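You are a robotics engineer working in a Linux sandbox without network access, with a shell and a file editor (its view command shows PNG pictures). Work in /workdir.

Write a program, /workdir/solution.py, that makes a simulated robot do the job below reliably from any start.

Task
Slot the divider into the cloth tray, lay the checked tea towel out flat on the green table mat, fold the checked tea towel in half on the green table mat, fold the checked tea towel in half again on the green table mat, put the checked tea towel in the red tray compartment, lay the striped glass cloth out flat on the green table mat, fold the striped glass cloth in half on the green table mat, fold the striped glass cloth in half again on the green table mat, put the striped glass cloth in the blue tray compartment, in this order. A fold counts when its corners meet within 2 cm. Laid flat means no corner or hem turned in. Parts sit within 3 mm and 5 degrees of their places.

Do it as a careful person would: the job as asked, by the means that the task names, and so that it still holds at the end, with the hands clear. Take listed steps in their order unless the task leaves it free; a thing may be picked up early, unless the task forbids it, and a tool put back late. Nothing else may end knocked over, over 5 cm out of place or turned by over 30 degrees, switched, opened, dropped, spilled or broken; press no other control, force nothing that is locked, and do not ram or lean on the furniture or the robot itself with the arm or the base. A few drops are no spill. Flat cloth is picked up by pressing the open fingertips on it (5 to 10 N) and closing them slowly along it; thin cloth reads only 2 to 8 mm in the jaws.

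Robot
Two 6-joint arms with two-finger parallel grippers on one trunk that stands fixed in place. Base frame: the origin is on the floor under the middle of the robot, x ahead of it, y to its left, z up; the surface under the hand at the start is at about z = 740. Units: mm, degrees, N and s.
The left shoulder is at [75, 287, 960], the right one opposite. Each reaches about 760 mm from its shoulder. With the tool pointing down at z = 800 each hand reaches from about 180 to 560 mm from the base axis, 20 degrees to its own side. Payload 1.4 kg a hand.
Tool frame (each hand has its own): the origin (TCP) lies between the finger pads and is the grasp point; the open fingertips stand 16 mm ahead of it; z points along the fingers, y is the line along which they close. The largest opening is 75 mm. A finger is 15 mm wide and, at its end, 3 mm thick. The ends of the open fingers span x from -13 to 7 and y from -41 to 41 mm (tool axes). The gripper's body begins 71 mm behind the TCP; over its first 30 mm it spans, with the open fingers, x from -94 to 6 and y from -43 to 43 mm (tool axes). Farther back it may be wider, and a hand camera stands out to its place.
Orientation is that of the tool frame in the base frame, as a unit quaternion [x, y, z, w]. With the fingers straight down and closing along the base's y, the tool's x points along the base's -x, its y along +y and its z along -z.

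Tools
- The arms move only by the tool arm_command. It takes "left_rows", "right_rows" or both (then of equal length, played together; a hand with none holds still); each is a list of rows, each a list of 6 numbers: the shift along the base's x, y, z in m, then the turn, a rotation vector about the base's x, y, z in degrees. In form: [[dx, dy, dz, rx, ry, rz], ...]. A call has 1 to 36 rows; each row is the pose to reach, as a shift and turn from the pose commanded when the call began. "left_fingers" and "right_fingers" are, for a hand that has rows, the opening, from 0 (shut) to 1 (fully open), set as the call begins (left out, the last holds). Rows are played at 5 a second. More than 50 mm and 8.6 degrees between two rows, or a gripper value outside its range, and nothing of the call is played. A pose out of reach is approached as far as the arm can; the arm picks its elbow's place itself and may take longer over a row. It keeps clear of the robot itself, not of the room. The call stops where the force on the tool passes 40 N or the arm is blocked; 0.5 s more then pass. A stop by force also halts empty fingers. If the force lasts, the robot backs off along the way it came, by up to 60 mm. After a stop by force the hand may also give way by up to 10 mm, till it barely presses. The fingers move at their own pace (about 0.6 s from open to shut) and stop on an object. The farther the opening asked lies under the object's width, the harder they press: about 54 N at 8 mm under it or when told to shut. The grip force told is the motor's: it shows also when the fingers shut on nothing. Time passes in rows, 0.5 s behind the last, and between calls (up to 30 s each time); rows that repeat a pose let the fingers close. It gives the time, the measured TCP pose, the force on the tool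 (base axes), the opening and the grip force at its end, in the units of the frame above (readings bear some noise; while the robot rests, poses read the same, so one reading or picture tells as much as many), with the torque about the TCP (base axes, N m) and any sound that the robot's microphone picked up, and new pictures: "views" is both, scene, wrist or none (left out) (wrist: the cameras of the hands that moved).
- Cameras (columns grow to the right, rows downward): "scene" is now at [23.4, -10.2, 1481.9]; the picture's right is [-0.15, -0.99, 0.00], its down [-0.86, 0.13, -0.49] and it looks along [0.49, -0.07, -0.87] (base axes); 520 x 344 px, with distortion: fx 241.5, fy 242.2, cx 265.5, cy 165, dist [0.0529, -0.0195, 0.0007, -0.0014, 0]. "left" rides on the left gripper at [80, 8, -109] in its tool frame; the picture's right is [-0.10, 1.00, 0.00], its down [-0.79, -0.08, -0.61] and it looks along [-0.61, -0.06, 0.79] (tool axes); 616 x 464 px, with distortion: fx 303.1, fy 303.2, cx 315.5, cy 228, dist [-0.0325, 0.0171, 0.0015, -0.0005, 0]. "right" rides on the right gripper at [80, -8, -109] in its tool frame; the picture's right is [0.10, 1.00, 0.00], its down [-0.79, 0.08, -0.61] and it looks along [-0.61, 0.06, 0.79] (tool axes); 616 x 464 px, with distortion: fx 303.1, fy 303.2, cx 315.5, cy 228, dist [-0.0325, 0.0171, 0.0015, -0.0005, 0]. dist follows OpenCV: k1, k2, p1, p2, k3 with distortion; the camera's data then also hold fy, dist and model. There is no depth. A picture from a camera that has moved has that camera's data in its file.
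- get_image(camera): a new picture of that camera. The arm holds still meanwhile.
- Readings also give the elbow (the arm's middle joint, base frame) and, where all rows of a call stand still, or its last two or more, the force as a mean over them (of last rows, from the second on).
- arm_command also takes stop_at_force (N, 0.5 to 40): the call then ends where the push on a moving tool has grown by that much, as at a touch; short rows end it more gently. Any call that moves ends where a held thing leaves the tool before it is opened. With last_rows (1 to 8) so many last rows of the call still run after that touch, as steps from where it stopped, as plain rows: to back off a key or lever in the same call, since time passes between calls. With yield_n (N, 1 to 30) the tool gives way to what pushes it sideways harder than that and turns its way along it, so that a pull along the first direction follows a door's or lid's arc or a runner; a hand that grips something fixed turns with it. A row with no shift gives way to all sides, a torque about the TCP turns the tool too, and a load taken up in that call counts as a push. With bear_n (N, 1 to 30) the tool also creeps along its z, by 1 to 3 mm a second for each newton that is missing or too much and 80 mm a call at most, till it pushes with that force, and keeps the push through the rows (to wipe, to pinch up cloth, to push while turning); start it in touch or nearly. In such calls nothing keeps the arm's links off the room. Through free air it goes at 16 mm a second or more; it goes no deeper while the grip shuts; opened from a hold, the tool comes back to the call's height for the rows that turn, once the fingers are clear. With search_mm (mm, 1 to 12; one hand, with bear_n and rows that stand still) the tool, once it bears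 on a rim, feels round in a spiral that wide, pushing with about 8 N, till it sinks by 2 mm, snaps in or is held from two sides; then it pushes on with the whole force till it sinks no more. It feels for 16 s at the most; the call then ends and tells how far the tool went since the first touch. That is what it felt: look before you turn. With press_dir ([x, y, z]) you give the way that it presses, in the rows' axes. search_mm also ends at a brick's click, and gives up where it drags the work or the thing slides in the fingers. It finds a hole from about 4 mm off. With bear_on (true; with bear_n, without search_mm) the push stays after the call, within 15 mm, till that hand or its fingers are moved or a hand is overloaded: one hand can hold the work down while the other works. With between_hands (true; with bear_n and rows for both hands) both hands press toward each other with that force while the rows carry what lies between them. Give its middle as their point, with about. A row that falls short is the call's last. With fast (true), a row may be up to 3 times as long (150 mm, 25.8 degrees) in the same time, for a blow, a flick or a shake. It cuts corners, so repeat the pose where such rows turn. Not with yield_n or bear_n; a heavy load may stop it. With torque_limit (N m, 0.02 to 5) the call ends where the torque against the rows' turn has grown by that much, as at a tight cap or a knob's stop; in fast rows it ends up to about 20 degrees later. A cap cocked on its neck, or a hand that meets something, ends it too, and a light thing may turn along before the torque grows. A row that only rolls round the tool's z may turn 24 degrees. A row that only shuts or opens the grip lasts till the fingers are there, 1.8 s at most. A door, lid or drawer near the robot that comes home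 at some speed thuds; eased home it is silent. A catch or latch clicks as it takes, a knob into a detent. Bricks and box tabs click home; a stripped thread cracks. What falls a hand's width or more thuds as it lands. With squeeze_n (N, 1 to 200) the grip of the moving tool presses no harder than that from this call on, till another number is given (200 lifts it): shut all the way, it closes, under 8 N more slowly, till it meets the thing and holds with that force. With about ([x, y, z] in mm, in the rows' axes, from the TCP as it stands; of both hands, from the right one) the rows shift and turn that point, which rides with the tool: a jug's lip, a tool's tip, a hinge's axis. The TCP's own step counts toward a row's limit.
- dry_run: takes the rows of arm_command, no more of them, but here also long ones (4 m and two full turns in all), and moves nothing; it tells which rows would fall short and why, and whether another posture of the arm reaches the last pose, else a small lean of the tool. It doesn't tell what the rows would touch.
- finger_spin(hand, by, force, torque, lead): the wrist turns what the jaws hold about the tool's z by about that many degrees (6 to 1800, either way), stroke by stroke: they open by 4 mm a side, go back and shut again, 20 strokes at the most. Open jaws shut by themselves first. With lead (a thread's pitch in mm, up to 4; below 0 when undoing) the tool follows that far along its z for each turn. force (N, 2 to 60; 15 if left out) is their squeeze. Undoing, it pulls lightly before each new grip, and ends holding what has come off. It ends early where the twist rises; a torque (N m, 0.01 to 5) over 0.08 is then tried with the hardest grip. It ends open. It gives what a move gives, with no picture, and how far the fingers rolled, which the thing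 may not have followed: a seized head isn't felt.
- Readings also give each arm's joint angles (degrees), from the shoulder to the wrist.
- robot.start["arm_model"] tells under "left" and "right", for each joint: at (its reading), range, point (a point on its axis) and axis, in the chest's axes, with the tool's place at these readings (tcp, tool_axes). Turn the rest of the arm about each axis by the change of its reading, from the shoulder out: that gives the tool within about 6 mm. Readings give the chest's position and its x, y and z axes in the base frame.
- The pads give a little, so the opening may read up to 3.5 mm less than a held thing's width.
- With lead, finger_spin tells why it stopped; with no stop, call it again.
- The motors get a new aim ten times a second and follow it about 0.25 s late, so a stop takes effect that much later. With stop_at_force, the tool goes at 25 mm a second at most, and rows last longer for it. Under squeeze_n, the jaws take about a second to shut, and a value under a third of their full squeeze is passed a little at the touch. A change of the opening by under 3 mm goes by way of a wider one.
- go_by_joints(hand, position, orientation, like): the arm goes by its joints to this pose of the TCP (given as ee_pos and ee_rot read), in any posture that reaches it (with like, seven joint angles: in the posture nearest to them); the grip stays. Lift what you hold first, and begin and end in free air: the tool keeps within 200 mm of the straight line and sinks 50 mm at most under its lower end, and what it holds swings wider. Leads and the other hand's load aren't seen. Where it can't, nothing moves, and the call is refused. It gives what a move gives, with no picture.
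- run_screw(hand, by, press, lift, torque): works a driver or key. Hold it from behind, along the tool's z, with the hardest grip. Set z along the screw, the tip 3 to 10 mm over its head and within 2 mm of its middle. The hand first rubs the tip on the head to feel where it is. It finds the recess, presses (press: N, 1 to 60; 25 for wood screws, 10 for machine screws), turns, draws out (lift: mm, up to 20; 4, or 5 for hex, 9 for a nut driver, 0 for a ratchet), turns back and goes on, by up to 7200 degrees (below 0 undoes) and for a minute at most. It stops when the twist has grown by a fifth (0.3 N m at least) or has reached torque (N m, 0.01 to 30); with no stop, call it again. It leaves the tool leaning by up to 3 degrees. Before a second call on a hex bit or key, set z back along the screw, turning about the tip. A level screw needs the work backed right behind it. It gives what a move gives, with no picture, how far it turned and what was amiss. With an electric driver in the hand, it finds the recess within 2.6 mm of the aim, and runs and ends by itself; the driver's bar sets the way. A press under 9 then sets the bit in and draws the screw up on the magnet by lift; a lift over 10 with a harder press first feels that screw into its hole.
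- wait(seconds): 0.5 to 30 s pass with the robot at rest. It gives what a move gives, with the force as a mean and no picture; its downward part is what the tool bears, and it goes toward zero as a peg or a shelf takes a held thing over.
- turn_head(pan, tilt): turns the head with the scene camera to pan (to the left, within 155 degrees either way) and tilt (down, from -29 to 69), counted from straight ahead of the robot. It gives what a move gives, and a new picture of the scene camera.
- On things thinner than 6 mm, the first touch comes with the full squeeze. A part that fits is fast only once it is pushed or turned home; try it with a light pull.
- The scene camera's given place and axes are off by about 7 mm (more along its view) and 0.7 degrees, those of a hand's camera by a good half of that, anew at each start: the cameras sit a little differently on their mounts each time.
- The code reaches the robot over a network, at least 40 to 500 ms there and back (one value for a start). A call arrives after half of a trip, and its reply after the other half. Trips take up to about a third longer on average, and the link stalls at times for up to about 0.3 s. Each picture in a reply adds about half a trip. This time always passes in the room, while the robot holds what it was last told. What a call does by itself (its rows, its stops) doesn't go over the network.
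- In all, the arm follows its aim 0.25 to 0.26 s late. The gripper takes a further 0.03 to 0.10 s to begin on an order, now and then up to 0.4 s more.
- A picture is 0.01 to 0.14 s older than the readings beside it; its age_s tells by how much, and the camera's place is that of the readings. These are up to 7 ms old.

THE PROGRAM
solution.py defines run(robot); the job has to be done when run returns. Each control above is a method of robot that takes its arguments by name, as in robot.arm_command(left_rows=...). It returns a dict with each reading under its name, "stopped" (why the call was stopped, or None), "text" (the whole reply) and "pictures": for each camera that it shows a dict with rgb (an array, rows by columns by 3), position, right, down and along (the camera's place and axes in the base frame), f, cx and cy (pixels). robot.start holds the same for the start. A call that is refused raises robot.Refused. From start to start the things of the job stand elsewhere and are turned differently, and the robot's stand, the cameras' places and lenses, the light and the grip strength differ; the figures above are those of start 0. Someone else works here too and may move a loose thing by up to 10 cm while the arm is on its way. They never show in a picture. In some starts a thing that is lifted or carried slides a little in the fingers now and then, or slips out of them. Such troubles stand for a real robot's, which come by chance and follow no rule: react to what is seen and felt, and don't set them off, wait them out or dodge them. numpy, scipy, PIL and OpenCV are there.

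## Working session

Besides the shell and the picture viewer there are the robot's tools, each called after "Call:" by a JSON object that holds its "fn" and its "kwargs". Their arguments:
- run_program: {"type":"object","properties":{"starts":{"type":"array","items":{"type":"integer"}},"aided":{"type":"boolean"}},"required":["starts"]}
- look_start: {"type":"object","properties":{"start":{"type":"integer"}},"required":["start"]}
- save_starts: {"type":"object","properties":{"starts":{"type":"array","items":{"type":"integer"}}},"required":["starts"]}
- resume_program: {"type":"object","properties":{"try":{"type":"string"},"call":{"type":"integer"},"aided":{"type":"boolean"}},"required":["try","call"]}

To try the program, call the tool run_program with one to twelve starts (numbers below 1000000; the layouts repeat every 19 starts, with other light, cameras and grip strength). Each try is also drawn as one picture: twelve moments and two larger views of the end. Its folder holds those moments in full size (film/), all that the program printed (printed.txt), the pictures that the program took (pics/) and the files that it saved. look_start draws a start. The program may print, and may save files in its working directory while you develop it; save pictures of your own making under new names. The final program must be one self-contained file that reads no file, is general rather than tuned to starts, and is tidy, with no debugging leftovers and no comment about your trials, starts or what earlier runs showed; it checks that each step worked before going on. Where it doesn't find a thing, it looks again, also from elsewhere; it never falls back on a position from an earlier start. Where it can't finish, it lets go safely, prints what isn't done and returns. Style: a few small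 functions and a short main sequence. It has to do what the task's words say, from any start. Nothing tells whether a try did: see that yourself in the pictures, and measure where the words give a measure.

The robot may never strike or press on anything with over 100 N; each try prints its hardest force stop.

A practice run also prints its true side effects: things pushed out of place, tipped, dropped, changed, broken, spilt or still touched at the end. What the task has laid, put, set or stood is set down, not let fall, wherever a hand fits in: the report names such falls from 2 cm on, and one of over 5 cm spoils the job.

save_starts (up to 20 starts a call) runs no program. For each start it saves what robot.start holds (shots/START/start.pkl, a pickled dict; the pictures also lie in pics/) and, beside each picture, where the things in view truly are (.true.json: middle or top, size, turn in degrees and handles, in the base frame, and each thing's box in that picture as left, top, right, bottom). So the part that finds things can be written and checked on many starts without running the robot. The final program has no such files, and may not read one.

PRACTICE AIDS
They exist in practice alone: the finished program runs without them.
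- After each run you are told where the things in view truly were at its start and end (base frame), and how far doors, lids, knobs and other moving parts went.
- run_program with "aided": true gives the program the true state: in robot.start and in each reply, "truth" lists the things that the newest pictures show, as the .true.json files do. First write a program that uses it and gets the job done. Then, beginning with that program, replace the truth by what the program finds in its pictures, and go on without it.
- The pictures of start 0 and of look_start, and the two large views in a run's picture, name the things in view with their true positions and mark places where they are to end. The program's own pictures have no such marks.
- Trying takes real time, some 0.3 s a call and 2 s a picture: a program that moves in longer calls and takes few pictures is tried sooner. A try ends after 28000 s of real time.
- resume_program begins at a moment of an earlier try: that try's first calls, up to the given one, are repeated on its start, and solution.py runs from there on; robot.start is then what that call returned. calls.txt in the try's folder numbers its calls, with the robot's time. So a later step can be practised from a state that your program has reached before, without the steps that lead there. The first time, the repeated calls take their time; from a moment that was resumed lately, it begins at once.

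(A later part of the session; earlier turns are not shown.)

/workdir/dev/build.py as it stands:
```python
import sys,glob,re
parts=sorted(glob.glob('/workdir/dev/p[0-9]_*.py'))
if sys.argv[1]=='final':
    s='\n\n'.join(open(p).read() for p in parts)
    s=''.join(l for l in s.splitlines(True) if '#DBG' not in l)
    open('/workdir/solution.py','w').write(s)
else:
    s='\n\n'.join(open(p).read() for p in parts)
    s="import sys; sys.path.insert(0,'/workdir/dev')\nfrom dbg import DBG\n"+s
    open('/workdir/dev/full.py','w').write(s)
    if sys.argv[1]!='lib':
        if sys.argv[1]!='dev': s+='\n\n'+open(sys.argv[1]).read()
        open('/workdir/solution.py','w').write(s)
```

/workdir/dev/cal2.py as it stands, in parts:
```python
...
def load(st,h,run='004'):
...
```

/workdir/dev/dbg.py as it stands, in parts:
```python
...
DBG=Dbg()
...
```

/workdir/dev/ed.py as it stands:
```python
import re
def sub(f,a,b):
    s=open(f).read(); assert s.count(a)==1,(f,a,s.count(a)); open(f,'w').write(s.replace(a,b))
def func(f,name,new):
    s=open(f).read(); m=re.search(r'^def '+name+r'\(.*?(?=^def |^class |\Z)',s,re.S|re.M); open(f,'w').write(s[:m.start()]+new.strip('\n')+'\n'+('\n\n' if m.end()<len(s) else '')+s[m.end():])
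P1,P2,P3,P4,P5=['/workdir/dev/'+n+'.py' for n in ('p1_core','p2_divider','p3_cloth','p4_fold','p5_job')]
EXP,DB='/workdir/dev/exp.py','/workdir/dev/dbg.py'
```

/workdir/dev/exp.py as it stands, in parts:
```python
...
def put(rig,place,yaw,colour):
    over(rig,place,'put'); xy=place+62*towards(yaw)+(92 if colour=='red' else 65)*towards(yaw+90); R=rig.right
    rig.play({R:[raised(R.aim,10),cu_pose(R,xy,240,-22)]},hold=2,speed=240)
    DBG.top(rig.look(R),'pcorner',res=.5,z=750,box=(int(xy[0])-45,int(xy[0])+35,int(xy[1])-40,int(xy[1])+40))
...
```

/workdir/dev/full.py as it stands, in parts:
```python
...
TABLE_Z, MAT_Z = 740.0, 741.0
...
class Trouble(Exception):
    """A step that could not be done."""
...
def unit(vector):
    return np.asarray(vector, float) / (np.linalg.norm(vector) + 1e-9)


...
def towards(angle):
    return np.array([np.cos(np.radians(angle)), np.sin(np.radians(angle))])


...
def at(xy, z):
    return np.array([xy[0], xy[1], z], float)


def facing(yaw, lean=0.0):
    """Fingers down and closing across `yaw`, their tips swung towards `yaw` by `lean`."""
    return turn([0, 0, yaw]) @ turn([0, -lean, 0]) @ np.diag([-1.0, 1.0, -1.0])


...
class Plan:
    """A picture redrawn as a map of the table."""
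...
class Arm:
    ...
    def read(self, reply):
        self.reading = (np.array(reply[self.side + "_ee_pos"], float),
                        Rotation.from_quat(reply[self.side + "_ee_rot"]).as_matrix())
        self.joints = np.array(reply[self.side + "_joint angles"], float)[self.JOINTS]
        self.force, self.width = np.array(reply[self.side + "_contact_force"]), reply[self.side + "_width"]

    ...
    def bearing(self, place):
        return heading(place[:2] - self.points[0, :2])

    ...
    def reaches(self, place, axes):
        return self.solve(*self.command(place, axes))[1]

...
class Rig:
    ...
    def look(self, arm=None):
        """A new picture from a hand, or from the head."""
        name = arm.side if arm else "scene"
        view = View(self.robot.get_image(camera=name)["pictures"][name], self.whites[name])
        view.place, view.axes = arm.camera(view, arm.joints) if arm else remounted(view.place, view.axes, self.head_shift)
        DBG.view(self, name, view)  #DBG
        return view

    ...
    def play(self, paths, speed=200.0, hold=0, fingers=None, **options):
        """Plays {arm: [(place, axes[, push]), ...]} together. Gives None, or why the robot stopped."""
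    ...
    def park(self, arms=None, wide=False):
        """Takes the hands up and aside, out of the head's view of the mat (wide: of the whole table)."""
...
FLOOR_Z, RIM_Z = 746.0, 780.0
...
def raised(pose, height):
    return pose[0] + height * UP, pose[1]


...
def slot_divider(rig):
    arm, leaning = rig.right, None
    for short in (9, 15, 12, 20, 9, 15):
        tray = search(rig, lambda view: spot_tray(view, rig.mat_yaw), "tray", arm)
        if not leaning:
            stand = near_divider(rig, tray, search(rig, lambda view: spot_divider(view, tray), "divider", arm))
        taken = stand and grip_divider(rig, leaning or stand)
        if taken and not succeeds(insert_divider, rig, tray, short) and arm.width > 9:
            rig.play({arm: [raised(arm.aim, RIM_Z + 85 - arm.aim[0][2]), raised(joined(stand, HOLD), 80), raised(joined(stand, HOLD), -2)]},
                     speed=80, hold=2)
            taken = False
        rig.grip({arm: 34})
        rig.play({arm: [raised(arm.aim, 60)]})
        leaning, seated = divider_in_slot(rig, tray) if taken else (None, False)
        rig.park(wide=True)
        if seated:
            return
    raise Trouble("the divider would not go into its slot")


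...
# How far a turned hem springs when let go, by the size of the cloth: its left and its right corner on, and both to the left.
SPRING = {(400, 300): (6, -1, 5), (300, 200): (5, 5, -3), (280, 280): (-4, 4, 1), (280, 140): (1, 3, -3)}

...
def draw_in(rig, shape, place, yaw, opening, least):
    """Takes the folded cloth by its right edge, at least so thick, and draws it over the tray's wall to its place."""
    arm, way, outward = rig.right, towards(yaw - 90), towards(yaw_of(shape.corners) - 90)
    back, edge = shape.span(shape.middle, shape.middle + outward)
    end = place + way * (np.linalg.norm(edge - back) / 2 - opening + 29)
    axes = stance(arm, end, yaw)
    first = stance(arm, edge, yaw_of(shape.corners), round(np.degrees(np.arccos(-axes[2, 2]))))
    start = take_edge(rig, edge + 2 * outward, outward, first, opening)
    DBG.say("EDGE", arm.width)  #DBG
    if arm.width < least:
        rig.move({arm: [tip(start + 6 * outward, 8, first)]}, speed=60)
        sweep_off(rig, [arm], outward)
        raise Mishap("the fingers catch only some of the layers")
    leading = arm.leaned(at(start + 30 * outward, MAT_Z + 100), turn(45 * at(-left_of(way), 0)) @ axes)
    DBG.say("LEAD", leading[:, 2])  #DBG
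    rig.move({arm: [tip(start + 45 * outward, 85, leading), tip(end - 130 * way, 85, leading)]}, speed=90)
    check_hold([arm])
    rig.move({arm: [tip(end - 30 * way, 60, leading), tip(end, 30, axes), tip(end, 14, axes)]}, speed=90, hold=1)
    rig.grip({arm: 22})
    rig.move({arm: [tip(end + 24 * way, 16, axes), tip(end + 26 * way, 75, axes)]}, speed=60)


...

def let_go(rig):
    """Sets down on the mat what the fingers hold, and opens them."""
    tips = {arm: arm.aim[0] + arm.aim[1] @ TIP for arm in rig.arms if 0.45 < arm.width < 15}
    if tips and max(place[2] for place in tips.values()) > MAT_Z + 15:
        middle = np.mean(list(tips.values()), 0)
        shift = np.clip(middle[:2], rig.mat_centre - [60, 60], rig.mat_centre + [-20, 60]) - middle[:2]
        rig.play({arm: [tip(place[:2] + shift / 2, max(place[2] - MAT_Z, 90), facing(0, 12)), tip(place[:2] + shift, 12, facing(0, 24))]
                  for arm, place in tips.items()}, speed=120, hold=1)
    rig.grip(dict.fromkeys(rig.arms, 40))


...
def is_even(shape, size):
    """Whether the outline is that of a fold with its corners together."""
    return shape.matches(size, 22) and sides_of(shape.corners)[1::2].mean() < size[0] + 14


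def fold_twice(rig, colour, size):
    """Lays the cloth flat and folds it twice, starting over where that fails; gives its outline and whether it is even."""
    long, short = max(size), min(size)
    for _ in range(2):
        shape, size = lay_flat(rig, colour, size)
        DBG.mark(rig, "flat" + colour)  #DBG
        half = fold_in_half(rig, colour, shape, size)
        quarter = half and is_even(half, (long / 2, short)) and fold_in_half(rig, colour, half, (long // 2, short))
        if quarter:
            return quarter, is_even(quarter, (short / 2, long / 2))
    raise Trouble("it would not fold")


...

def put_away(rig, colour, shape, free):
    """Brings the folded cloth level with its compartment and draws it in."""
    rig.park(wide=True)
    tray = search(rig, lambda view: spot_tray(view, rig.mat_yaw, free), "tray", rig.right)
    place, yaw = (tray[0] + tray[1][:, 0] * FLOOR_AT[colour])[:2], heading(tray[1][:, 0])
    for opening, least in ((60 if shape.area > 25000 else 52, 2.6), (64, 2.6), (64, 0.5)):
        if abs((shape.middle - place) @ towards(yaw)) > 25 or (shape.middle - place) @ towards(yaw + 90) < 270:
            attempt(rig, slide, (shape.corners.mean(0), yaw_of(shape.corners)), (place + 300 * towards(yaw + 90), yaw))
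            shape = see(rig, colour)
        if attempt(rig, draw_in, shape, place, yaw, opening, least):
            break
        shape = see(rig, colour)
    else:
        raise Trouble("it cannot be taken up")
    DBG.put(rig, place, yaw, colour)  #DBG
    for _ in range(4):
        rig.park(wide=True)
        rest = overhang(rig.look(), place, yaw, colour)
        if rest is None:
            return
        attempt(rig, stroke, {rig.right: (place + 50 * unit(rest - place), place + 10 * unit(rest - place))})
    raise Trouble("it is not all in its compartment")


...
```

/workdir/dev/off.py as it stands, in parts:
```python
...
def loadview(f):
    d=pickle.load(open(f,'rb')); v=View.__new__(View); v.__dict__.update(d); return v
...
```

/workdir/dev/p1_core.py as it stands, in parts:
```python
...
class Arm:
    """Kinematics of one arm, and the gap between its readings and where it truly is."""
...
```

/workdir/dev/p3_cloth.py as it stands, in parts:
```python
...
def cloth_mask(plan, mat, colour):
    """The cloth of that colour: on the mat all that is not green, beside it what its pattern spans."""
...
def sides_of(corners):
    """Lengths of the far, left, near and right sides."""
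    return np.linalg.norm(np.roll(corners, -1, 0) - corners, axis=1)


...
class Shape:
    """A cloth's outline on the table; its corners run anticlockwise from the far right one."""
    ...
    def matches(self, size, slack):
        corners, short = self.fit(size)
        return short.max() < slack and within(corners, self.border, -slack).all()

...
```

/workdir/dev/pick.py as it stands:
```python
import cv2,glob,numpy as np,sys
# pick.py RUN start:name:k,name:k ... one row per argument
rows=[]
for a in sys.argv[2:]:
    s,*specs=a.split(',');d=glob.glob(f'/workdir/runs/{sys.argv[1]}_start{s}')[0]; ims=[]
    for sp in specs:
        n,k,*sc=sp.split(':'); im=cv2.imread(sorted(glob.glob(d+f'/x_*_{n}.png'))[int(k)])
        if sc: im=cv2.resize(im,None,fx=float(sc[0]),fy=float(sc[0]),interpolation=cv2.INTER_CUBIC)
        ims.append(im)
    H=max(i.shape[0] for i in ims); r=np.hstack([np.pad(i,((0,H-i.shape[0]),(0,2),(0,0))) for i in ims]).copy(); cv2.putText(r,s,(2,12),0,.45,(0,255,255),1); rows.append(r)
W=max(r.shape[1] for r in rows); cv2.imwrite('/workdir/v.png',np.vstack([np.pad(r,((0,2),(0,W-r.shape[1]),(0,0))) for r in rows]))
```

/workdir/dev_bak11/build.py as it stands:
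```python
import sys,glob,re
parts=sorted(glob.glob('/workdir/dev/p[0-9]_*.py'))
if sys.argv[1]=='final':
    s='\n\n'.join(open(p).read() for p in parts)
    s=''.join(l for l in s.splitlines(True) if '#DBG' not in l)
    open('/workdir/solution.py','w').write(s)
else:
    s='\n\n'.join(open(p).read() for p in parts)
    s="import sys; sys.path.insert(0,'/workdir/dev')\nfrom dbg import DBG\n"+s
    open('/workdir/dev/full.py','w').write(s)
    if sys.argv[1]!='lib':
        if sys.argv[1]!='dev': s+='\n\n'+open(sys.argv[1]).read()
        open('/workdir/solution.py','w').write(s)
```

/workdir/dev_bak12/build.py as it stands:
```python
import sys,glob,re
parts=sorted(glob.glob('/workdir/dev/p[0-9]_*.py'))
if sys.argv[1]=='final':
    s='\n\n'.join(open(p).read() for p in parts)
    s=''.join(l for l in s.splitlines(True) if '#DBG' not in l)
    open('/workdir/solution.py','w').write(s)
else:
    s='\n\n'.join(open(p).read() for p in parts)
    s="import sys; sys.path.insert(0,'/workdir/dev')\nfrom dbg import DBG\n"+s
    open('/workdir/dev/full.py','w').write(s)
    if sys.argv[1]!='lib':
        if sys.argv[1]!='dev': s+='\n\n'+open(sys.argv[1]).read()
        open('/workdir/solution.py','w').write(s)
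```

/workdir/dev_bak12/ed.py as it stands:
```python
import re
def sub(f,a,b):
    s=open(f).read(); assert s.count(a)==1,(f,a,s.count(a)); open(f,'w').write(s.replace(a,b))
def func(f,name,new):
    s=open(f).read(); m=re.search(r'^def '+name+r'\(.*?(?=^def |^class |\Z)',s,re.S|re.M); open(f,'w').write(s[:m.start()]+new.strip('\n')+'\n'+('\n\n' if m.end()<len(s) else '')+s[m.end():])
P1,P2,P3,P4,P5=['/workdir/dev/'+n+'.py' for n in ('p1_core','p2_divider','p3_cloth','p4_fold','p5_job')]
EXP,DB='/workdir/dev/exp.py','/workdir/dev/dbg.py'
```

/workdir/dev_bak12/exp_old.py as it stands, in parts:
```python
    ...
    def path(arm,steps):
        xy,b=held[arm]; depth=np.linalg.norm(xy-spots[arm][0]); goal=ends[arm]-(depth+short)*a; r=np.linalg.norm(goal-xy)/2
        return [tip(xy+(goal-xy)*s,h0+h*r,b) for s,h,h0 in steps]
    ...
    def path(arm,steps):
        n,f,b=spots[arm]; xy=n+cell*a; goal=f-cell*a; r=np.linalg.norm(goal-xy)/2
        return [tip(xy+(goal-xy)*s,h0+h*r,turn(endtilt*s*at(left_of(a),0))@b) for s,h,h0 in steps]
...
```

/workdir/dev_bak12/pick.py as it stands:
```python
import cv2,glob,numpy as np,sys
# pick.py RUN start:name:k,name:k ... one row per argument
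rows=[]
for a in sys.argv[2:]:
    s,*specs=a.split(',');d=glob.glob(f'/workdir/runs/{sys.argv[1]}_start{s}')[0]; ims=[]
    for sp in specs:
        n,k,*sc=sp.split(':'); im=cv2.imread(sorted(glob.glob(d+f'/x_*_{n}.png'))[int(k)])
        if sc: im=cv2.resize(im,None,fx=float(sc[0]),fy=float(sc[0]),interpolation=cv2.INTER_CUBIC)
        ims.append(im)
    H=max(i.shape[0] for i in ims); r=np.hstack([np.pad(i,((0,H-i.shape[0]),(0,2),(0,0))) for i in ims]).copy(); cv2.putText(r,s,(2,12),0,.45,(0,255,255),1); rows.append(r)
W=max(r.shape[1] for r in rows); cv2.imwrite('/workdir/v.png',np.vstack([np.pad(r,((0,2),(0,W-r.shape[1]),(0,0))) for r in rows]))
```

View /workdir/v.png

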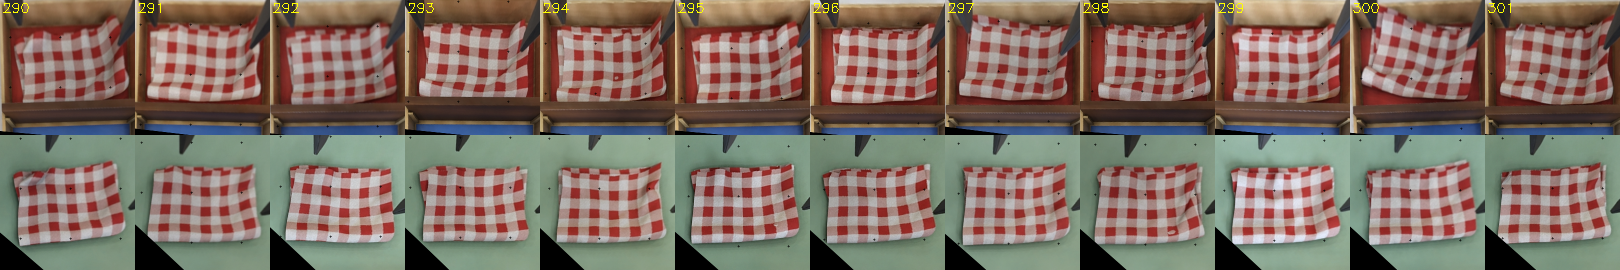

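```bash
cd /workdir && for s in 290 291 292 293 294 295 296 297 298 299 300 301; do echo == $s; grep -E "held|slot \[ ?(9|15|12|20)\.? +0\.? +20|MISHAP ins" runs/091_start$s/log.txt | cut -c1-120; done; for s in 279 285 286; do echo == $s; grep -E "held|slot \[ ?(9|15|12|20)\.? +0\.? +20|MISHAP ins" runs/090_start$s/log.txt | cut -c1-120; done; sed -n 1,30p dev/p1_core.py; grep -n "def park" -A22 dev/p1_core.py; grep -n "def search" -A22 dev/p*.py | cut -c1-200; grep -h MARK runs/091_start293/log.txt; python3 dev/pick.py 090 280,landed:0,landed:1,landed:2,landed:3 282,landed:0,landed:1,landed:2,landed:3; grep -n "landed" dev_bak12/p4_fold.py -B3 -A2
```

```text
== 290
[68 90s] held [-2.1  1.8 -2.4] [ 0.   0.  -0.1]
[70 96s] slot [ 9.  0. 20.  6.  0.] [10.1  0.8 21.6  6.3  0. ]
[70 96s] MISHAP insert_divider the divider's end rests on the rim
[86 123s] held [-0.2  1.8 -2.2] [-0.   0.  -0.2]
[88 129s] slot [15.  0. 20.  6.  0.] [14.   0.6 19.8  5.9  0.1]
== 291
[68 92s] held [ 0.  0. -0.] [ 0.  0. -0.]
[70 98s] slot [ 9.  0. 20.  6.  0.] [ 5.9 -1.6 17.1  5.2  0.1]
== 292
[68 101s] held [ 0.  0. -0.] [ 0. -0. -0.]
[70 108s] slot [ 9.  0. 20.  6.  0.] [ 6.7 -2.2 17.7  5.6  0.3]
== 293
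[68 89s] held [ 1.9 -0.5 -2.6] [ 0.  -0.   0.4]
[70 95s] slot [ 9.  0. 20.  6.  0.] [ 6.9  0.5 13.6  5.8 -0.4]
== 294
[68 100s] held [-0.   1.2 -2. ] [ 0.   0.  -0.2]
[70 107s] slot [ 9.  0. 20.  6.  0.] [ 6.   3.  34.6  5.3  0.2]
[70 107s] MISHAP insert_divider the divider's end rests on the rim
[86 135s] held [-3.3  1.3 -1. ] [ 0.  -0.  -0.3]
[88 142s] slot [15.  0. 20.  6.  0.] [17.1  1.5 24.1  7.1 -0.2]
[88 142s] MISHAP insert_divider the divider's end rests on the rim
[104 170s] held [-1.9  1.  -2.3] [ 0.  -0.  -0.3]
[106 177s] slot [12.  0. 20.  6.  0.] [12.1  1.4 22.2  6.5 -0.1]
[106 177s] MISHAP insert_divider the divider's end rests on the rim
[122 206s] held [-1.2  1.3 -2. ] [ 0.  -0.  -0.4]
[124 213s] slot [20.  0. 20.  6.  0.] [17.8 -0.8 16.2  5.5 -0.1]
== 295
[68 96s] held [-3.  -0.8 -4.2] [-0.  -0.  -0.3]
[70 102s] slot [ 9.  0. 20.  6.  0.] [ 5.2 -0.3 15.1  5.  -0. ]
== 296
[68 82s] held [-0.8 -1.3 -2. ] [-0.  0. -0.]
[70 88s] slot [ 9.  0. 20.  6.  0.] [ 4.9 -0.8 15.9  5.   0. ]
== 297
[68 92s] held [-1.3  1.5 -1.7] [ 0. -0.  0.]
[70 98s] slot [ 9.  0. 20.  6.  0.] [ 5.5 -0.4 16.2  4.9 -0.3]
== 298
[68 85s] held [2.9 2.5 1.2] [ 0.  -0.  -0.1]
[70 91s] slot [ 9.  0. 20.  6.  0.] [ 6.  -0.7 15.7  5.3  0.1]
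== 299
[68 78s] held [-0.  0. -0.] [0. 0. 0.]
[70 83s] slot [ 9.  0. 20.  6.  0.] [ 6.6  2.3 36.2  5.1  0.2]
[70 83s] MISHAP insert_divider the divider's end rests on the rim
[86 107s] held [0. 0. 0.] [-0. -0. -0.]
[88 113s] slot [15.  0. 20.  6.  0.] [12.8 -1.6 17.   5.7  0.2]
== 300
[68 93s] held [ 0.2 -1.4 -1.5] [0.  0.  0.8]
[70 99s] slot [ 9.  0. 20.  6.  0.] [ 5.1 -0.8 15.5  5.2 -0. ]
== 301
[68 86s] held [-2.6 -0.5 -2.5] [-0.   0.   0.2]
[70 92s] slot [ 9.  0. 20.  6.  0.] [ 5.2 -0.4 14.9  5.2 -0.2]
[241 411s]   . take_edge |r [ 610.3 -209.3  761. ] e[0. 0. 0.] Fz0 w23.1 t8.0 stopped in row 2 (right hand): the held th
[241 411s]     ! ['stopped in row 2 (right hand): the held thing left the tool; the commanded pose is now the measured o
[258 435s]   . take_edge |r [ 614.9 -218.9  760.1] e[0. 0. 0.] Fz2 w43.3 t3.0 stopped in row 2 (right hand): the held th
[258 435s]     ! ['stopped in row 2 (right hand): the held thing left the tool; the commanded pose is now the measured o
== 279
[68 92s] held [-0.  0.  0.] [-0. -0.  0.]
[70 98s] slot [ 9.  0. 20.  6.  0.] [ 8.6  1.9 33.9  5.7  0.1]
[70 98s] MISHAP insert_divider the divider's end rests on the rim
[86 124s] held [-3.2  0.3 -2.1] [-0.  -0.  -0.1]
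[88 131s] slot [15.  0. 20.  6.  0.] [11.9 -1.6 15.7  5.6 -0. ]
== 285
[68 79s] held [ 3.   2.9 -1.5] [0.  0.  0.5]
[70 84s] slot [ 9.  0. 20.  6.  0.] [ 6.1 -0.3 16.2  5.2 -0.2]
[74 94s] MISHAP insert_divider the divider does not go down
[88 115s]   . insert_divider |r [ 388.6 -255.6  866.4] e[0. 0. 0.] Fz1 w0.0 t-0.1 stopped in row 6 (right hand): the hel
[88 115s]     ! ['stopped in row 6 (right hand): the held thing left the tool; the commanded pose is now the measured on
[88 115s] MISHAP insert_divider stopped in row 6 (right hand): the held thing left the tool; the commanded pose is now t
[106 137s] held [-0.  0. -0.] [-0. -0. -0.]
[108 142s] slot [12.  0. 20.  6.  0.] [11.7  1.5 21.5  6.  -0. ]
== 286
[68 83s] held [-0.  0.  0.] [-0. -0.  0.]
[70 89s] slot [ 9.  0. 20.  6.  0.] [ 6.2  1.5 34.9  5.1  0.3]
[70 89s] MISHAP insert_divider the divider's end rests on the rim
[86 114s] held [-0.  0. -0.] [-0.  0. -0.]
[88 120s] slot [15.  0. 20.  6.  0.] [11.3 -3.2 16.5  5.1  0.3]
import itertools
import re

import cv2
import numpy as np
from scipy import ndimage as ndi
from scipy.optimize import least_squares
from scipy.spatial.transform import Rotation

# Lengths are mm and angles degrees. The frame is the base frame as the head camera sees the mat in it.
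TABLE_Z, MAT_Z = 740.0, 741.0
MAT_SIZE = (560.0, 440.0)
TIP = np.array([7.0, 0.0, 16.0])                    # between the fingertips' points, in tool axes
TIP_EDGES = np.array([[7.2, -39, 16], [7.2, 39, 16]])  # what a hand camera sees as the open fingers' points
JOINT_STIFFNESS = np.array([80.0, 80, 80, 10, 10, 10])  # N m per radian
WHITE = 190.0                                       # the table's grey level in a balanced picture
UP = np.array([0.0, 0.0, 1.0])


class Trouble(Exception):
    """A step that could not be done."""


class Mishap(Exception):
    """A move or grasp that went wrong, after which the step may be tried again."""


# ---------------------------------------------------------------- geometry

def turn(vector):
474:    def park(self, arms=None, wide=False):
475-        """Takes the hands up and aside, out of the head's view of the mat (wide: of the whole table)."""
476-        paths = {}
477-        for arm in arms or self.arms:
478-            bearing = arm.sign * (55 if wide else 12)
479-            place = at(arm.points[0, :2] + 270 * towards(bearing), 960)
480-            rise = arm.aim[0] + UP * max(0.0, 850 - arm.aim[0][2])
481-            paths[arm] = [(rise, arm.aim[1]), (place, facing(bearing))]
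482-        self.play(paths, speed=240, hold=1)
483-        for arm in 3 * list(paths):
484-            if arm.adrift and self.jump(arm, *paths[arm][-1]):
485-                self.play({arm: [(arm.aim[0] + [0, 40 * arm.sign, 20], arm.aim[1])]})
486-
487-
488-def find_mat(rig):
489-    """Finds the mat, and corrects the head camera's pose by it."""
490-    for pan, tilt in ((0, 58), (-8, 54), (8, 62)):
491-        picture = rig.take(rig.robot.turn_head(pan=pan, tilt=tilt))["pictures"]["scene"]
492-        rig.whites["scene"] = table_colour([picture])
493-        view = View(picture, rig.whites["scene"])
494-        rows, columns = np.nonzero(blobs(ndi.binary_opening(is_green(view.rgb), iterations=2), 3000))
495-        if len(rows) == 0:
496-            continue
dev/p1_core.py:558:def search(rig, finder, name, arm):
dev/p1_core.py-559-    """What the finder makes of the head's picture, or else of the hand's from several places."""
dev/p1_core.py-560-    for place in (None, None, (250, 250, 1030), (330, 100, 1030), (250, 400, 1030)):
dev/p1_core.py-561-        if place:
dev/p1_core.py-562-            rig.play({arm: [(np.array(place) * [1.0, arm.sign, 1.0], facing(0, -8))]}, hold=2)
dev/p1_core.py-563-        found = finder(rig.look(arm if place else None))
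dev/p1_core.py-564-        if found is not None:
dev/p1_core.py-565-            return found
dev/p1_core.py-566-        if not place:
dev/p1_core.py-567-            rig.park(wide=True)
dev/p1_core.py-568-    raise Trouble(f"the {name} is not to be seen")
[56 73s] MARK cal call 56 real 123
[112 181s] MARK flatred call 112 real 446
[121 202s] MARK turnedred call 121 real 519
[165 282s] MARK halfred call 165 real 770
[174 302s] MARK hturnedred call 174 real 831
[217 374s] MARK quarterred call 217 real 1097
[264 473s] MARK flatblue call 264 real 1392
[300 534s] MARK halfblue call 300 real 1568
[309 555s] MARK hturnedblue call 309 real 1643
[352 628s] MARK quarterblue call 352 real 1959
274-        targets[arm] = corner_seen(rig.look(arm), rig.mat, targets[arm], along, arm.sign * left_of(along), doubled and arm is rig.right)
275-        DBG.say("CORNER", targets[arm] - was, arm.pose[0] - arm.aim[0])  #DBG
276-    carry((0.97, 0, 25, 168, 36), (1, 0, 9, 172, 36), speed=70, hold=1)
277:    DBG.landed(rig)  #DBG
278-    release(1, 172)
279-
```

View /workdir/v.png

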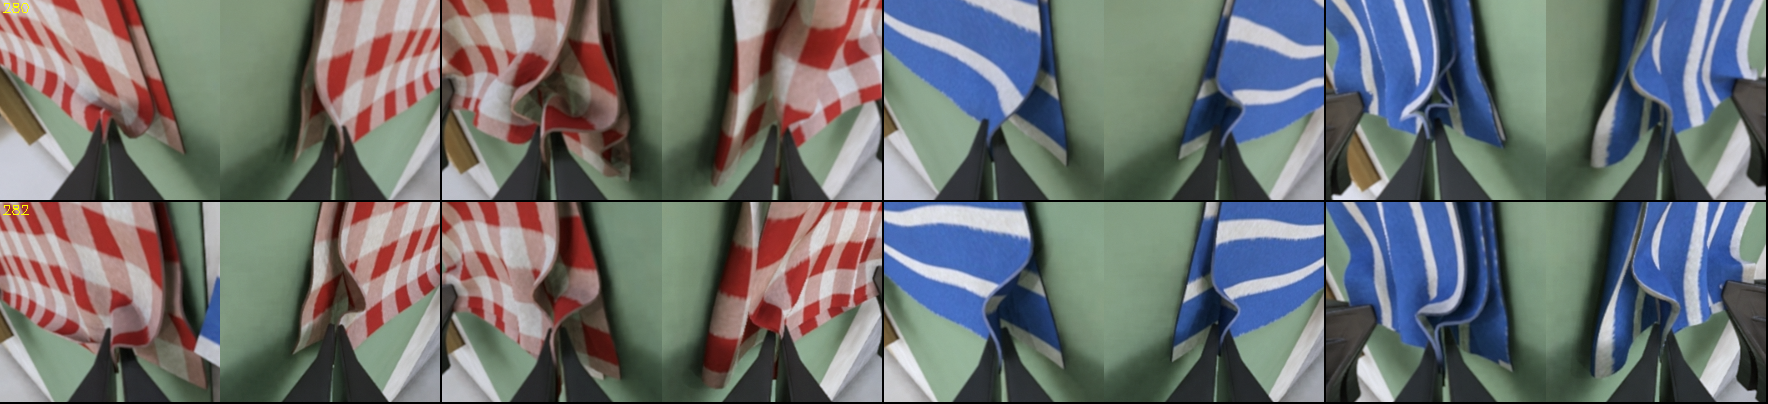

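```bash
cd /workdir && nproc && cp -r dev dev_bak13 && cat > /tmp/e1.py <<'EOF'
exec(open('/workdir/dev/ed.py').read())
sub(P4,"SPRING = {(400, 300): (6, -1, 5), (300, 200): (5, 5, -3),","SPRING = {(400, 300): (11, -5, 4), (300, 200): (6, 5, -6),")
sub(P4,"end = place + way * (np.linalg.norm(edge - back) / 2 - opening + 29)","end = place - 6 * towards(yaw) + way * (np.linalg.norm(edge - back) / 2 - opening + 27)")
sub(P2,"for short in (9, 15, 12, 20, 9, 15):","for short in (12, 17, 20, 9, 15, 20):")
sub(P5,'''def let_go(rig):''','''def close_look(rig, arm, xy):
    """A picture from the hand's camera, brought over a spot of the table."""
    for lean in range(-20, 60, 4):
        axes = facing(arm.bearing(xy), lean)
        place = at(xy, MAT_Z) - axes @ (arm.mount[0] + 290 * arm.mount[1] @ unit([0, -0.3, 1]))
        if arm.reaches(place, axes):
            break
    rig.play({arm: [raised(arm.aim, 40), (place, axes)]}, hold=2, fingers={arm: 75}, speed=240)
    return rig.look(arm)


def let_go(rig):''')
func(P5,'is_even','''def is_even(rig, colour, shape, size):
    """Whether the outline, as the hand or the head sees it, is that of a fold with its corners together."""
    plan = Plan(close_look(rig, rig.left, shape.middle))
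    mask = cloth_mask(plan, rig.mat, colour)
    rig.park()
    return any(seen.matches(size, 22) and sides_of(seen.corners)[1::2].mean() < size[0] + 14
               for seen in ([shape] if mask is None else [Shape(plan, mask, rig.mat), shape]))
''')
sub(P5,"is_even(half, (long / 2, short))","is_even(rig, colour, half, (long / 2, short))")
sub(P5,"is_even(quarter, (short / 2, long / 2))","is_even(rig, colour, quarter, (short / 2, long / 2))")
sub(P5,'''def put_away(''','''def covered(view, place):
    """Whether a cloth's white threads show on the compartment's coloured floor."""
    rgb = Plan(view, FLOOR_Z, box=(place[0] - 55, place[0] + 55, place[1] - 55, place[1] + 55)).rgb
    return (rgb.min(2) > 0.6 * rgb.max(2)).mean() > 0.04


def put_away(''')
sub(P5,"    DBG.put(rig, place, yaw, colour)  #DBG\n",'''    if not covered(close_look(rig, rig.right, place + 30 * towards(yaw + 90)), place):
        raise Trouble("it has not reached its compartment")
''')
s=open(P1).read()
open(P1,'w').write('''"""Slots the divider into the tray, then lays out, folds twice and puts away the tea towel and the glass cloth.

The green mat is the common reference of the cameras and the arms. For a fold, the cloth's near hem is slid a little over
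the table's edge, where both hands can take all its layers by the corners, and is then turned over on to the far hem.
"""
'''+s)
EOF
python3 /tmp/e1.py && cat dev/off.py && cat dev/p3_cloth.py && python3 dev/build.py lib && cat > /tmp/t1.py <<'EOF'
import sys; sys.path.insert(0,'/workdir/dev')
from off import *
import glob,pickle,re
for d in sorted(glob.glob('/workdir/runs/091_start*')+glob.glob('/workdir/runs/090_start28[0246]')):
    out=[]
    for k,f in enumerate(sorted(glob.glob(d+'/x_*_put.png'))):
        im=cv2.imread(f)[80:190,80:190].astype(float); out.append(round((im.min(2)>.6*im.max(2)).mean(),2))
    for k,f in enumerate(sorted(glob.glob(d+'/x_*_quarter.png'))):
        n=f.split('/')[-1][2:5]; p=d+f'/v_{n}_left.pkl'; v=loadview(p); v=v[0] if isinstance(v,tuple) else v
        mat=pickle.load(open(p,'rb'))['mat']; plan=Plan(v); m=cloth_mask(plan,mat,['red','blue'][k])
        s=Shape(plan,m,mat); out.append((sides_of(s.corners).round(),bool(s.matches([(150,200),(140,140)][k],22))))
    print(d[-3:],out)
EOF
python3 /tmp/t1.py
```

```text
2
import sys,pickle,glob,os; sys.path.insert(0,'/workdir/dev')
os.system('python3 /workdir/dev/build.py lib')
from full import *
def loadview(f):
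    d=pickle.load(open(f,'rb')); v=View.__new__(View); v.__dict__.update(d); return v
def draw(plan,border=None,pts=(),sc=2,lines=()):
    im=np.ascontiguousarray(cv2.resize(plan.rgb,None,fx=sc,fy=sc,interpolation=cv2.INTER_CUBIC))
    P=lambda p:tuple(np.round(((np.array(p)[:2]-plan.origin)/plan.step+.5)*sc-.5).astype(int)[::-1].tolist())
    if border is not None:
        for p in border[::2]: cv2.circle(im,P(p),0,(255,255,0))
    for p in pts: cv2.drawMarker(im,P(p),(0,0,0),0,9)
    for q in lines: cv2.polylines(im,[np.array([P(p) for p in q])],True,(0,255,255))
    return np.ascontiguousarray(im[::-1,::-1])
def save(ims,cols=2,f='/workdir/v.png'):
    h=max(i.shape[0] for i in ims); w=max(i.shape[1] for i in ims); M=np.zeros((h*((len(ims)+cols-1)//cols),w*cols,3),np.uint8)
    for k,i in enumerate(ims): M[k//cols*h:k//cols*h+i.shape[0],k%cols*w:k%cols*w+i.shape[1]]=i
    cv2.imwrite(f,M[...,::-1])
# ---------------------------------------------------------------- seeing cloth

FAR, NEAR = [1, 0], [2, 3]                          # pairs of corners, the left one first


def closed(mask, radius):
    return ndi.distance_transform_edt(ndi.distance_transform_edt(~mask) <= radius) > radius


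def cloth_mask(plan, mat, colour):
    """The cloth of that colour: on the mat all that is not green, beside it what its pattern spans."""
    beside_tray = (plan.places - mat[0]) @ unit(mat[1] - mat[0]) > -30
    own = blobs(dyed(plan.rgb, colour) & beside_tray, 60 / plan.step ** 2)
    other = blobs(dyed(plan.rgb, "blue" if colour == "red" else "red") & beside_tray, 60 / plan.step ** 2)
    mask = closed(own, 24 / plan.step) | within(mat, plan.places, 4) & ~is_green(plan.rgb) & plan.seen
    if other.any():
        mask &= ndi.distance_transform_edt(~own) < ndi.distance_transform_edt(~other)
    labels, count = ndi.label(ndi.binary_opening(mask, iterations=2))
    votes = np.bincount(labels[own], minlength=count + 2)[1:]
    return ndi.binary_fill_holes(labels == 1 + votes.argmax()) if votes.max() * plan.step ** 2 > 1500 else None


def four_corners(border):
    """The widest quadrangle within a border, anticlockwise, with blurred corners sharpened."""
    hull = cv2.convexHull(border.astype(np.float32))[:, 0].astype(float)
    cross = hull[:, None, 0] * hull[:, 1] - hull[:, None, 1] * hull[:, 0]
    areas = cross[:, :, None] + cross[None] + cross.T[:, None]
    i, j = np.unravel_index(np.ptp(areas, axis=2).argmax(), cross.shape)
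    corners = hull[[i, areas[i, j].argmin(), j, areas[i, j].argmax()]]
    sharp = corners.copy()
    for k, corner in enumerate(corners):
        distances, lines = np.linalg.norm(border - corner, axis=1), []
        sides = [unit(corners[(k + turn_by) % 4] - corner) for turn_by in (-1, 1)]
        for side, other in (sides, sides[::-1]):
            run = border[(distances > 10) & (distances < 45) & ((border - corner) @ (side - other) > 0)]
            if len(run) > 5:
                normal = np.linalg.svd(run - run.mean(0))[2][1]
                lines.append(np.r_[normal, normal @ run.mean(0)])
        if len(lines) == 2:
            meeting = np.linalg.lstsq(np.array(lines)[:, :2], np.array(lines)[:, 2], rcond=None)[0]
            if np.linalg.norm(meeting - corner) < 8:
                sharp[k] = meeting
    return sharp


def matched(corners, goal):
    """The corners in the order of the goal's."""
    return max((np.roll(corners, k, 0) for k in range(4)), key=lambda c: ((c - c.mean(0)) * (goal - goal.mean(0))).sum())


def yaw_of(corners):
    return heading(corners[0] + corners[1] - corners[2] - corners[3] - left_of(corners[1] + corners[2] - corners[0] - corners[3]))


def sides_of(corners):
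    """Lengths of the far, left, near and right sides."""
    return np.linalg.norm(np.roll(corners, -1, 0) - corners, axis=1)


def cloth_end(view, start, way, floor):
    """How far from the start the cloth gives way to the floor's colour."""
    steps = np.arange(0, 60, 0.5)
    change = view.colours(start + steps[:, None] * way, MAT_Z + 2) - floor
    contrast = np.linalg.norm(change, axis=1) + np.ptp(change, axis=1)
    first = 1 + np.argmax(np.r_[contrast[1:] < 38, True])
    return steps[np.flatnonzero(contrast[:first] >= contrast[max(first - 12, 0):first].max() / 2)[-1]]


class Shape:
    """A cloth's outline on the table; its corners run anticlockwise from the far right one."""

    def __init__(self, plan, mask, mat):
        self.border, self.area = plan.border(mask), mask.sum() * plan.step ** 2
        self.middle, self.on_mat = plan.places[mask].mean(0), within(mat, plan.places[mask]).mean()
        self.corners = matched(four_corners(self.border), mat)

    def depths(self, points):
        """How far the points lie inside the outline."""
        return np.array([cv2.pointPolygonTest(self.border.astype(np.float32), tuple(map(float, p)), True) for p in points])

    def fit(self, size):
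        """The rectangle of that size that hugs the outline best, and by how much each side falls short of it."""
        def outside(pose):
            local = (self.border[::3] - pose[:2]) @ np.array([towards(pose[2]), towards(pose[2] + 90)]).T
            return (np.abs(local) - np.divide(size, 2)).max(1)

        pose = least_squares(lambda x: np.where((d := outside(x)) > 0, d, -3 * np.log1p(np.abs(d) / 3)),
                             np.r_[self.corners.mean(0), yaw_of(self.corners)], diff_step=None, x_scale=[1, 1, 0.3]).x
        corners = rectangle(pose, pose[2], size)
        return corners, np.array([-self.depths(np.linspace(corners[k], corners[(k + 1) % 4], 25)) for k in range(4)])

    def matches(self, size, slack):
        corners, short = self.fit(size)
        return short.max() < slack and within(corners, self.border, -slack).all()

    def span(self, a, b):
        """Where the line through two points leaves the cloth."""
        along = unit(b - a)
        reach = ((self.border - a) @ along)[np.abs((self.border - a) @ left_of(along)) < 10]
        if len(reach) == 0:
            raise Mishap("the cloth does not lie where it should")
        return a + along * (reach.min() + 2), a + along * (reach.max() - 2)

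    def find_hem(self, view, edge):
        """Measures anew, against the floor, the near corners that jut over the table's edge."""
        point, ahead = edge[0], towards(edge[1])
        if ((self.border - point) @ ahead).min() > 8:
            return
        sides = self.span(point + 32 * ahead, point + 32 * ahead - left_of(ahead))
        for near, far, side, sign in zip(NEAR, FAR, sides, (1, -1)):
            along, outward = unit(self.corners[far] - side), sign * left_of(ahead)
            if (self.span(side - 20 * outward, side - 20 * outward + along)[0] - point) @ ahead < 8:
                lines = side - 32 * along - np.arange(10, 30, 2)[:, None] * outward
                floor = np.median(view.colours(lines - 60 * along, MAT_Z), axis=0)
                corner = side - (32 + np.median([cloth_end(view, start, -along, floor) for start in lines])) * along
                shift = cloth_end(view, corner + 5 * along - 25 * outward, outward, floor) - 25
                self.corners[near] = corner + (shift if -12 < shift < 3 else -4) * outward
280 [np.float64(0.74), np.float64(0.37), (array([200., 153., 211., 148.]), True), (array([149., 140., 158., 144.]), True)]
282 [np.float64(0.74), np.float64(0.27), (array([228., 139., 210., 148.]), True), (array([140., 128., 151., 148.]), True)]
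284 [np.float64(0.73), np.float64(0.28), (array([207., 153., 185., 156.]), True), (array([142., 144., 156., 148.]), True)]
286 [np.float64(0.74), np.float64(0.32), (array([214., 151., 217., 154.]), True), (array([148., 138., 154., 153.]), True)]
290 [np.float64(0.77), (array([193., 152., 208., 149.]), True), (array([138., 139., 160., 134.]), True)]
291 [np.float64(0.76), (array([197., 144., 210., 152.]), True)]
292 [np.float64(0.79), (array([320., 151., 211., 195.]), False)]
293 [np.float64(0.76), np.float64(0.29), (array([208., 146., 205., 144.]), True), (array([148., 138., 155., 145.]), True)]
294 [np.float64(0.75), (array([201., 154., 216., 150.]), True)]
295 [np.float64(0.77), (array([211., 149., 210., 146.]), True), (array([145., 140., 155., 137.]), True)]
296 [np.float64(0.75), np.float64(0.29), (array([335., 147., 351.,  93.]), False), (array([146., 141., 158., 135.]), True)]
297 [np.float64(0.76), (array([206., 159., 204., 150.]), True), (array([146., 134., 152., 138.]), True)]
298 [np.float64(0.76), (array([192., 156., 214., 154.]), True), (array([145., 142., 151., 152.]), True)]
299 [np.float64(0.78), np.float64(0.3), (array([209., 156., 203., 144.]), True), (array([159., 132., 142., 151.]), True)]
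300 [np.float64(0.74), (array([322., 150., 206., 176.]), False), (array([141., 136., 156., 143.]), True)]
301 [np.float64(0.75), (array([209., 148., 198., 146.]), True), (array([149., 132., 157., 148.]), True)]
```

```bash
cd /workdir && cat > /tmp/t2.py <<'EOF'
import sys; sys.path.insert(0,'/workdir/dev')
from off import *
st=pickle.load(open('/workdir/runs/091_start293/m_halfred.pkl','rb'))
arms=[Arm.__new__(Arm) for _ in range(2)]
for a,d in zip(arms,st['arms']): a.__dict__.update(d)
for arm,xys in ((arms[0],[(470,10),(440,0),(500,20),(400,-20),(450,-30)]),(arms[1],[(603,-395),(675,-390),(405,-395),(475,-390)])):
  for xy in xys:
    xy=np.array(xy,float); o=[]
    for yaw in (0,arm.bearing(xy)/2,arm.bearing(xy)):
        for lean in range(-20,60,4):
            axes=facing(yaw,lean); place=at(xy,MAT_Z)-axes@(arm.mount[0]+310*arm.mount[1]@unit([0,-.33,1]))
            if arm.reaches(place,axes): break
        o.append((lean,place.round(),(place+axes@arm.mount[0]).round()))
    print(xy,*o)
EOF
python3 /tmp/t2.py; grep -n "def facing" -A5 dev/p1_core.py; grep -n "def play" -A50 dev/p1_core.py
```

```text
[470.  10.] (8, array([422.,  12., 918.]), array([ 328.,   20., 1016.])) (4, array([436.,  22., 921.]), array([ 356.,   56., 1025.])) (4, array([442.,  32., 921.]), array([ 375.,   89., 1025.]))
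[440.   0.] (4, array([404.,   2., 921.]), array([ 317.,   10., 1025.])) (4, array([407.,  13., 921.]), array([ 327.,   49., 1025.])) (4, array([413.,  23., 921.]), array([ 350.,   84., 1025.]))
[500.  20.] (8, array([452.,  22., 918.]), array([ 358.,   30., 1016.])) (8, array([454.,  35., 918.]), array([ 366.,   69., 1016.])) (8, array([460.,  47., 918.]), array([ 385.,  105., 1016.]))
[400. -20.] (0, array([377., -18., 923.]), array([ 297.,  -10., 1033.])) (0, array([379., -10., 923.]), array([ 308.,   27., 1033.])) (4, array([375.,   6., 921.]), array([ 317.,   71., 1025.]))
[450. -30.] (8, array([402., -28., 918.]), array([ 308.,  -20., 1016.])) (8, array([405., -12., 918.]), array([ 320.,   28., 1016.])) (8, array([414.,   2., 918.]), array([ 348.,   69., 1016.]))
[ 603. -395.] (16, array([ 532., -396.,  911.]), array([ 424., -405.,  994.])) (16, array([ 532., -390.,  911.]), array([ 423., -390.,  994.])) (16, array([ 533., -384.,  911.]), array([ 424., -374.,  994.]))
[ 675. -390.] (24, array([ 581., -391.,  899.]), array([ 462., -400.,  966.])) (24, array([ 582., -385.,  899.]), array([ 462., -385.,  966.])) (24, array([ 582., -378.,  899.]), array([ 463., -369.,  966.]))
[ 405. -395.] (-8, array([ 409., -396.,  925.]), array([ 344., -405., 1045.])) (-8, array([ 409., -397.,  925.]), array([ 343., -397., 1045.])) (-8, array([ 409., -398.,  925.]), array([ 343., -388., 1045.]))
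[ 475. -390.] (0, array([ 454., -391.,  924.]), array([ 372., -400., 1033.])) (0, array([ 454., -389.,  924.]), array([ 372., -389., 1033.])) (0, array([ 454., -387.,  924.]), array([ 372., -378., 1033.]))
68:def facing(yaw, lean=0.0):
69-    """Fingers down and closing across `yaw`, their tips swung towards `yaw` by `lean`."""
70-    return turn([0, 0, yaw]) @ turn([0, -lean, 0]) @ np.diag([-1.0, 1.0, -1.0])
71-
72-
73-def between(a, b, share):
428:    def play(self, paths, speed=200.0, hold=0, fingers=None, **options):
429-        """Plays {arm: [(place, axes[, push]), ...]} together. Gives None, or why the robot stopped."""
430-        rows, ends = self.rows(paths, speed)
431-        rows = {arm: poses[1:] + poses[-1:] * hold for arm, poses in rows.items()}
432-        while any(rows.values()):
433-            call = {arm.side + "_fingers": float(np.clip(mm / 75, 0, 1)) for arm, mm in (fingers or {}).items()}
434-            for arm, poses in rows.items():
435-                call[arm.side + "_rows"] = [row_between(arm.told, pose) for pose in poses[:36]]
436-            reply = self.take(self.robot.arm_command(**call, **options))
437-            short = [(int(row), float(mm)) for row, mm in re.findall(r"\(row (\d+):.*?short by ([\d.]+) mm", reply["text"])]
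438-            played = min(short)[0] if short else 36         # a row that falls short ends the call
439-            stop = reply["stopped"] or ("out of reach" if any(mm > 8 for _, mm in short) else None)
440-            for arm, poses in rows.items():
441-                arm.told, rows[arm] = poses[:played][-1], poses[played:]
442-                if stop:
443-                    arm.told, arm.aim, arm.push = arm.reading, arm.pose, 0.0
444-                elif arm in ends:
445-                    arm.aim, arm.push = ends[arm][:2], ends[arm][2]
446-                arm.adrift |= bool(stop or short)
447-            DBG.moved(self, paths, reply)  #DBG
448-            if stop:
449-                return stop
450-        return None
451-
452-    def move(self, paths, **options):
453-        if stop := self.play(paths, **options):
454-            raise Mishap(stop)
455-
456-    def can_follow(self, arm, poses):
457-        """Whether the robot lets the hand go through these poses."""
458-        rows = [row_between(arm.told, arm.command(*pose)) for pose in poses]
459-        return "short by" not in self.robot.dry_run(**{arm.side + "_rows": rows})["text"]
460-
461-    def grip(self, fingers, squeeze=200, rows=1):
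462-        """Sets {arm: opening} with the hands standing still."""
463-        self.play({arm: [] for arm in fingers}, hold=rows, fingers=fingers, squeeze_n=squeeze)
464-
465-    def jump(self, arm, place, axes):
466-        """Goes through free air by the joints, which also renews the commanded pose."""
467-        axes = arm.leaned(place, axes)
468-        told = arm.command(place, axes)
469-        try:
470-            reply = self.take(self.robot.go_by_joints(hand=arm.side, position=told[0].tolist(),
471-                                                      orientation=Rotation.from_matrix(told[1]).as_quat().tolist()))
472-        except self.robot.Refused:
473-            return self.play({arm: [(place, axes)]})
474-        arm.told, arm.aim = (arm.reading, arm.pose) if reply["stopped"] else (told, (place, axes))
475-        arm.push, arm.adrift = 0.0, bool(reply["stopped"])
476-        DBG.moved(self, [arm], reply)  #DBG
477-        return reply["stopped"]
478-
```

```bash
cd /workdir && cat > /tmp/e2.py <<'EOF'
exec(open('/workdir/dev/ed.py').read())
sub(P5,"axes = facing(arm.bearing(xy), lean)\n        place = at(xy, MAT_Z) - axes @ (arm.mount[0] + 290 * arm.mount[1] @ unit([0, -0.3, 1]))","axes = facing(0, lean)\n        place = at(xy, MAT_Z) - axes @ (arm.mount[0] + 300 * arm.mount[1] @ unit([0, -0.33, 1]))")
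sub(P5,"    if not covered(close_look(rig, rig.right, place + 30 * towards(yaw + 90)), place):","    if not covered(close_look(rig, rig.right, place + 50 * towards(yaw + 60)), place):")
EOF
python3 /tmp/e2.py && python3 dev/build.py final && grep -c DBG solution.py; python3 -c "import solution" && python3 - <<'EOF'
import ast,builtins,symtable
src=open('/workdir/solution.py').read()
import importlib,sys; sys.path.insert(0,'/workdir'); import solution
def walk(t):
    for s in t.get_symbols():
        if s.is_global() and s.is_referenced() and not hasattr(solution,s.get_name()) and not hasattr(builtins,s.get_name()): print('UNDEF',t.get_name(),s.get_name())
    for c in t.get_children(): walk(c)
walk(symtable.symtable(src,'s','exec'))
import re
for n in ast.walk(ast.parse(src)):
    if isinstance(n,(ast.FunctionDef,ast.ClassDef)) and len(re.findall(r'\b'+n.name+r'\b',src))<2: print('UNUSED',n.name)
print(len(src.splitlines()))
EOF
cp solution.py final_A.py
```

```text
0
UNDEF top x
UNDEF top y
UNDEF top z
1428
```

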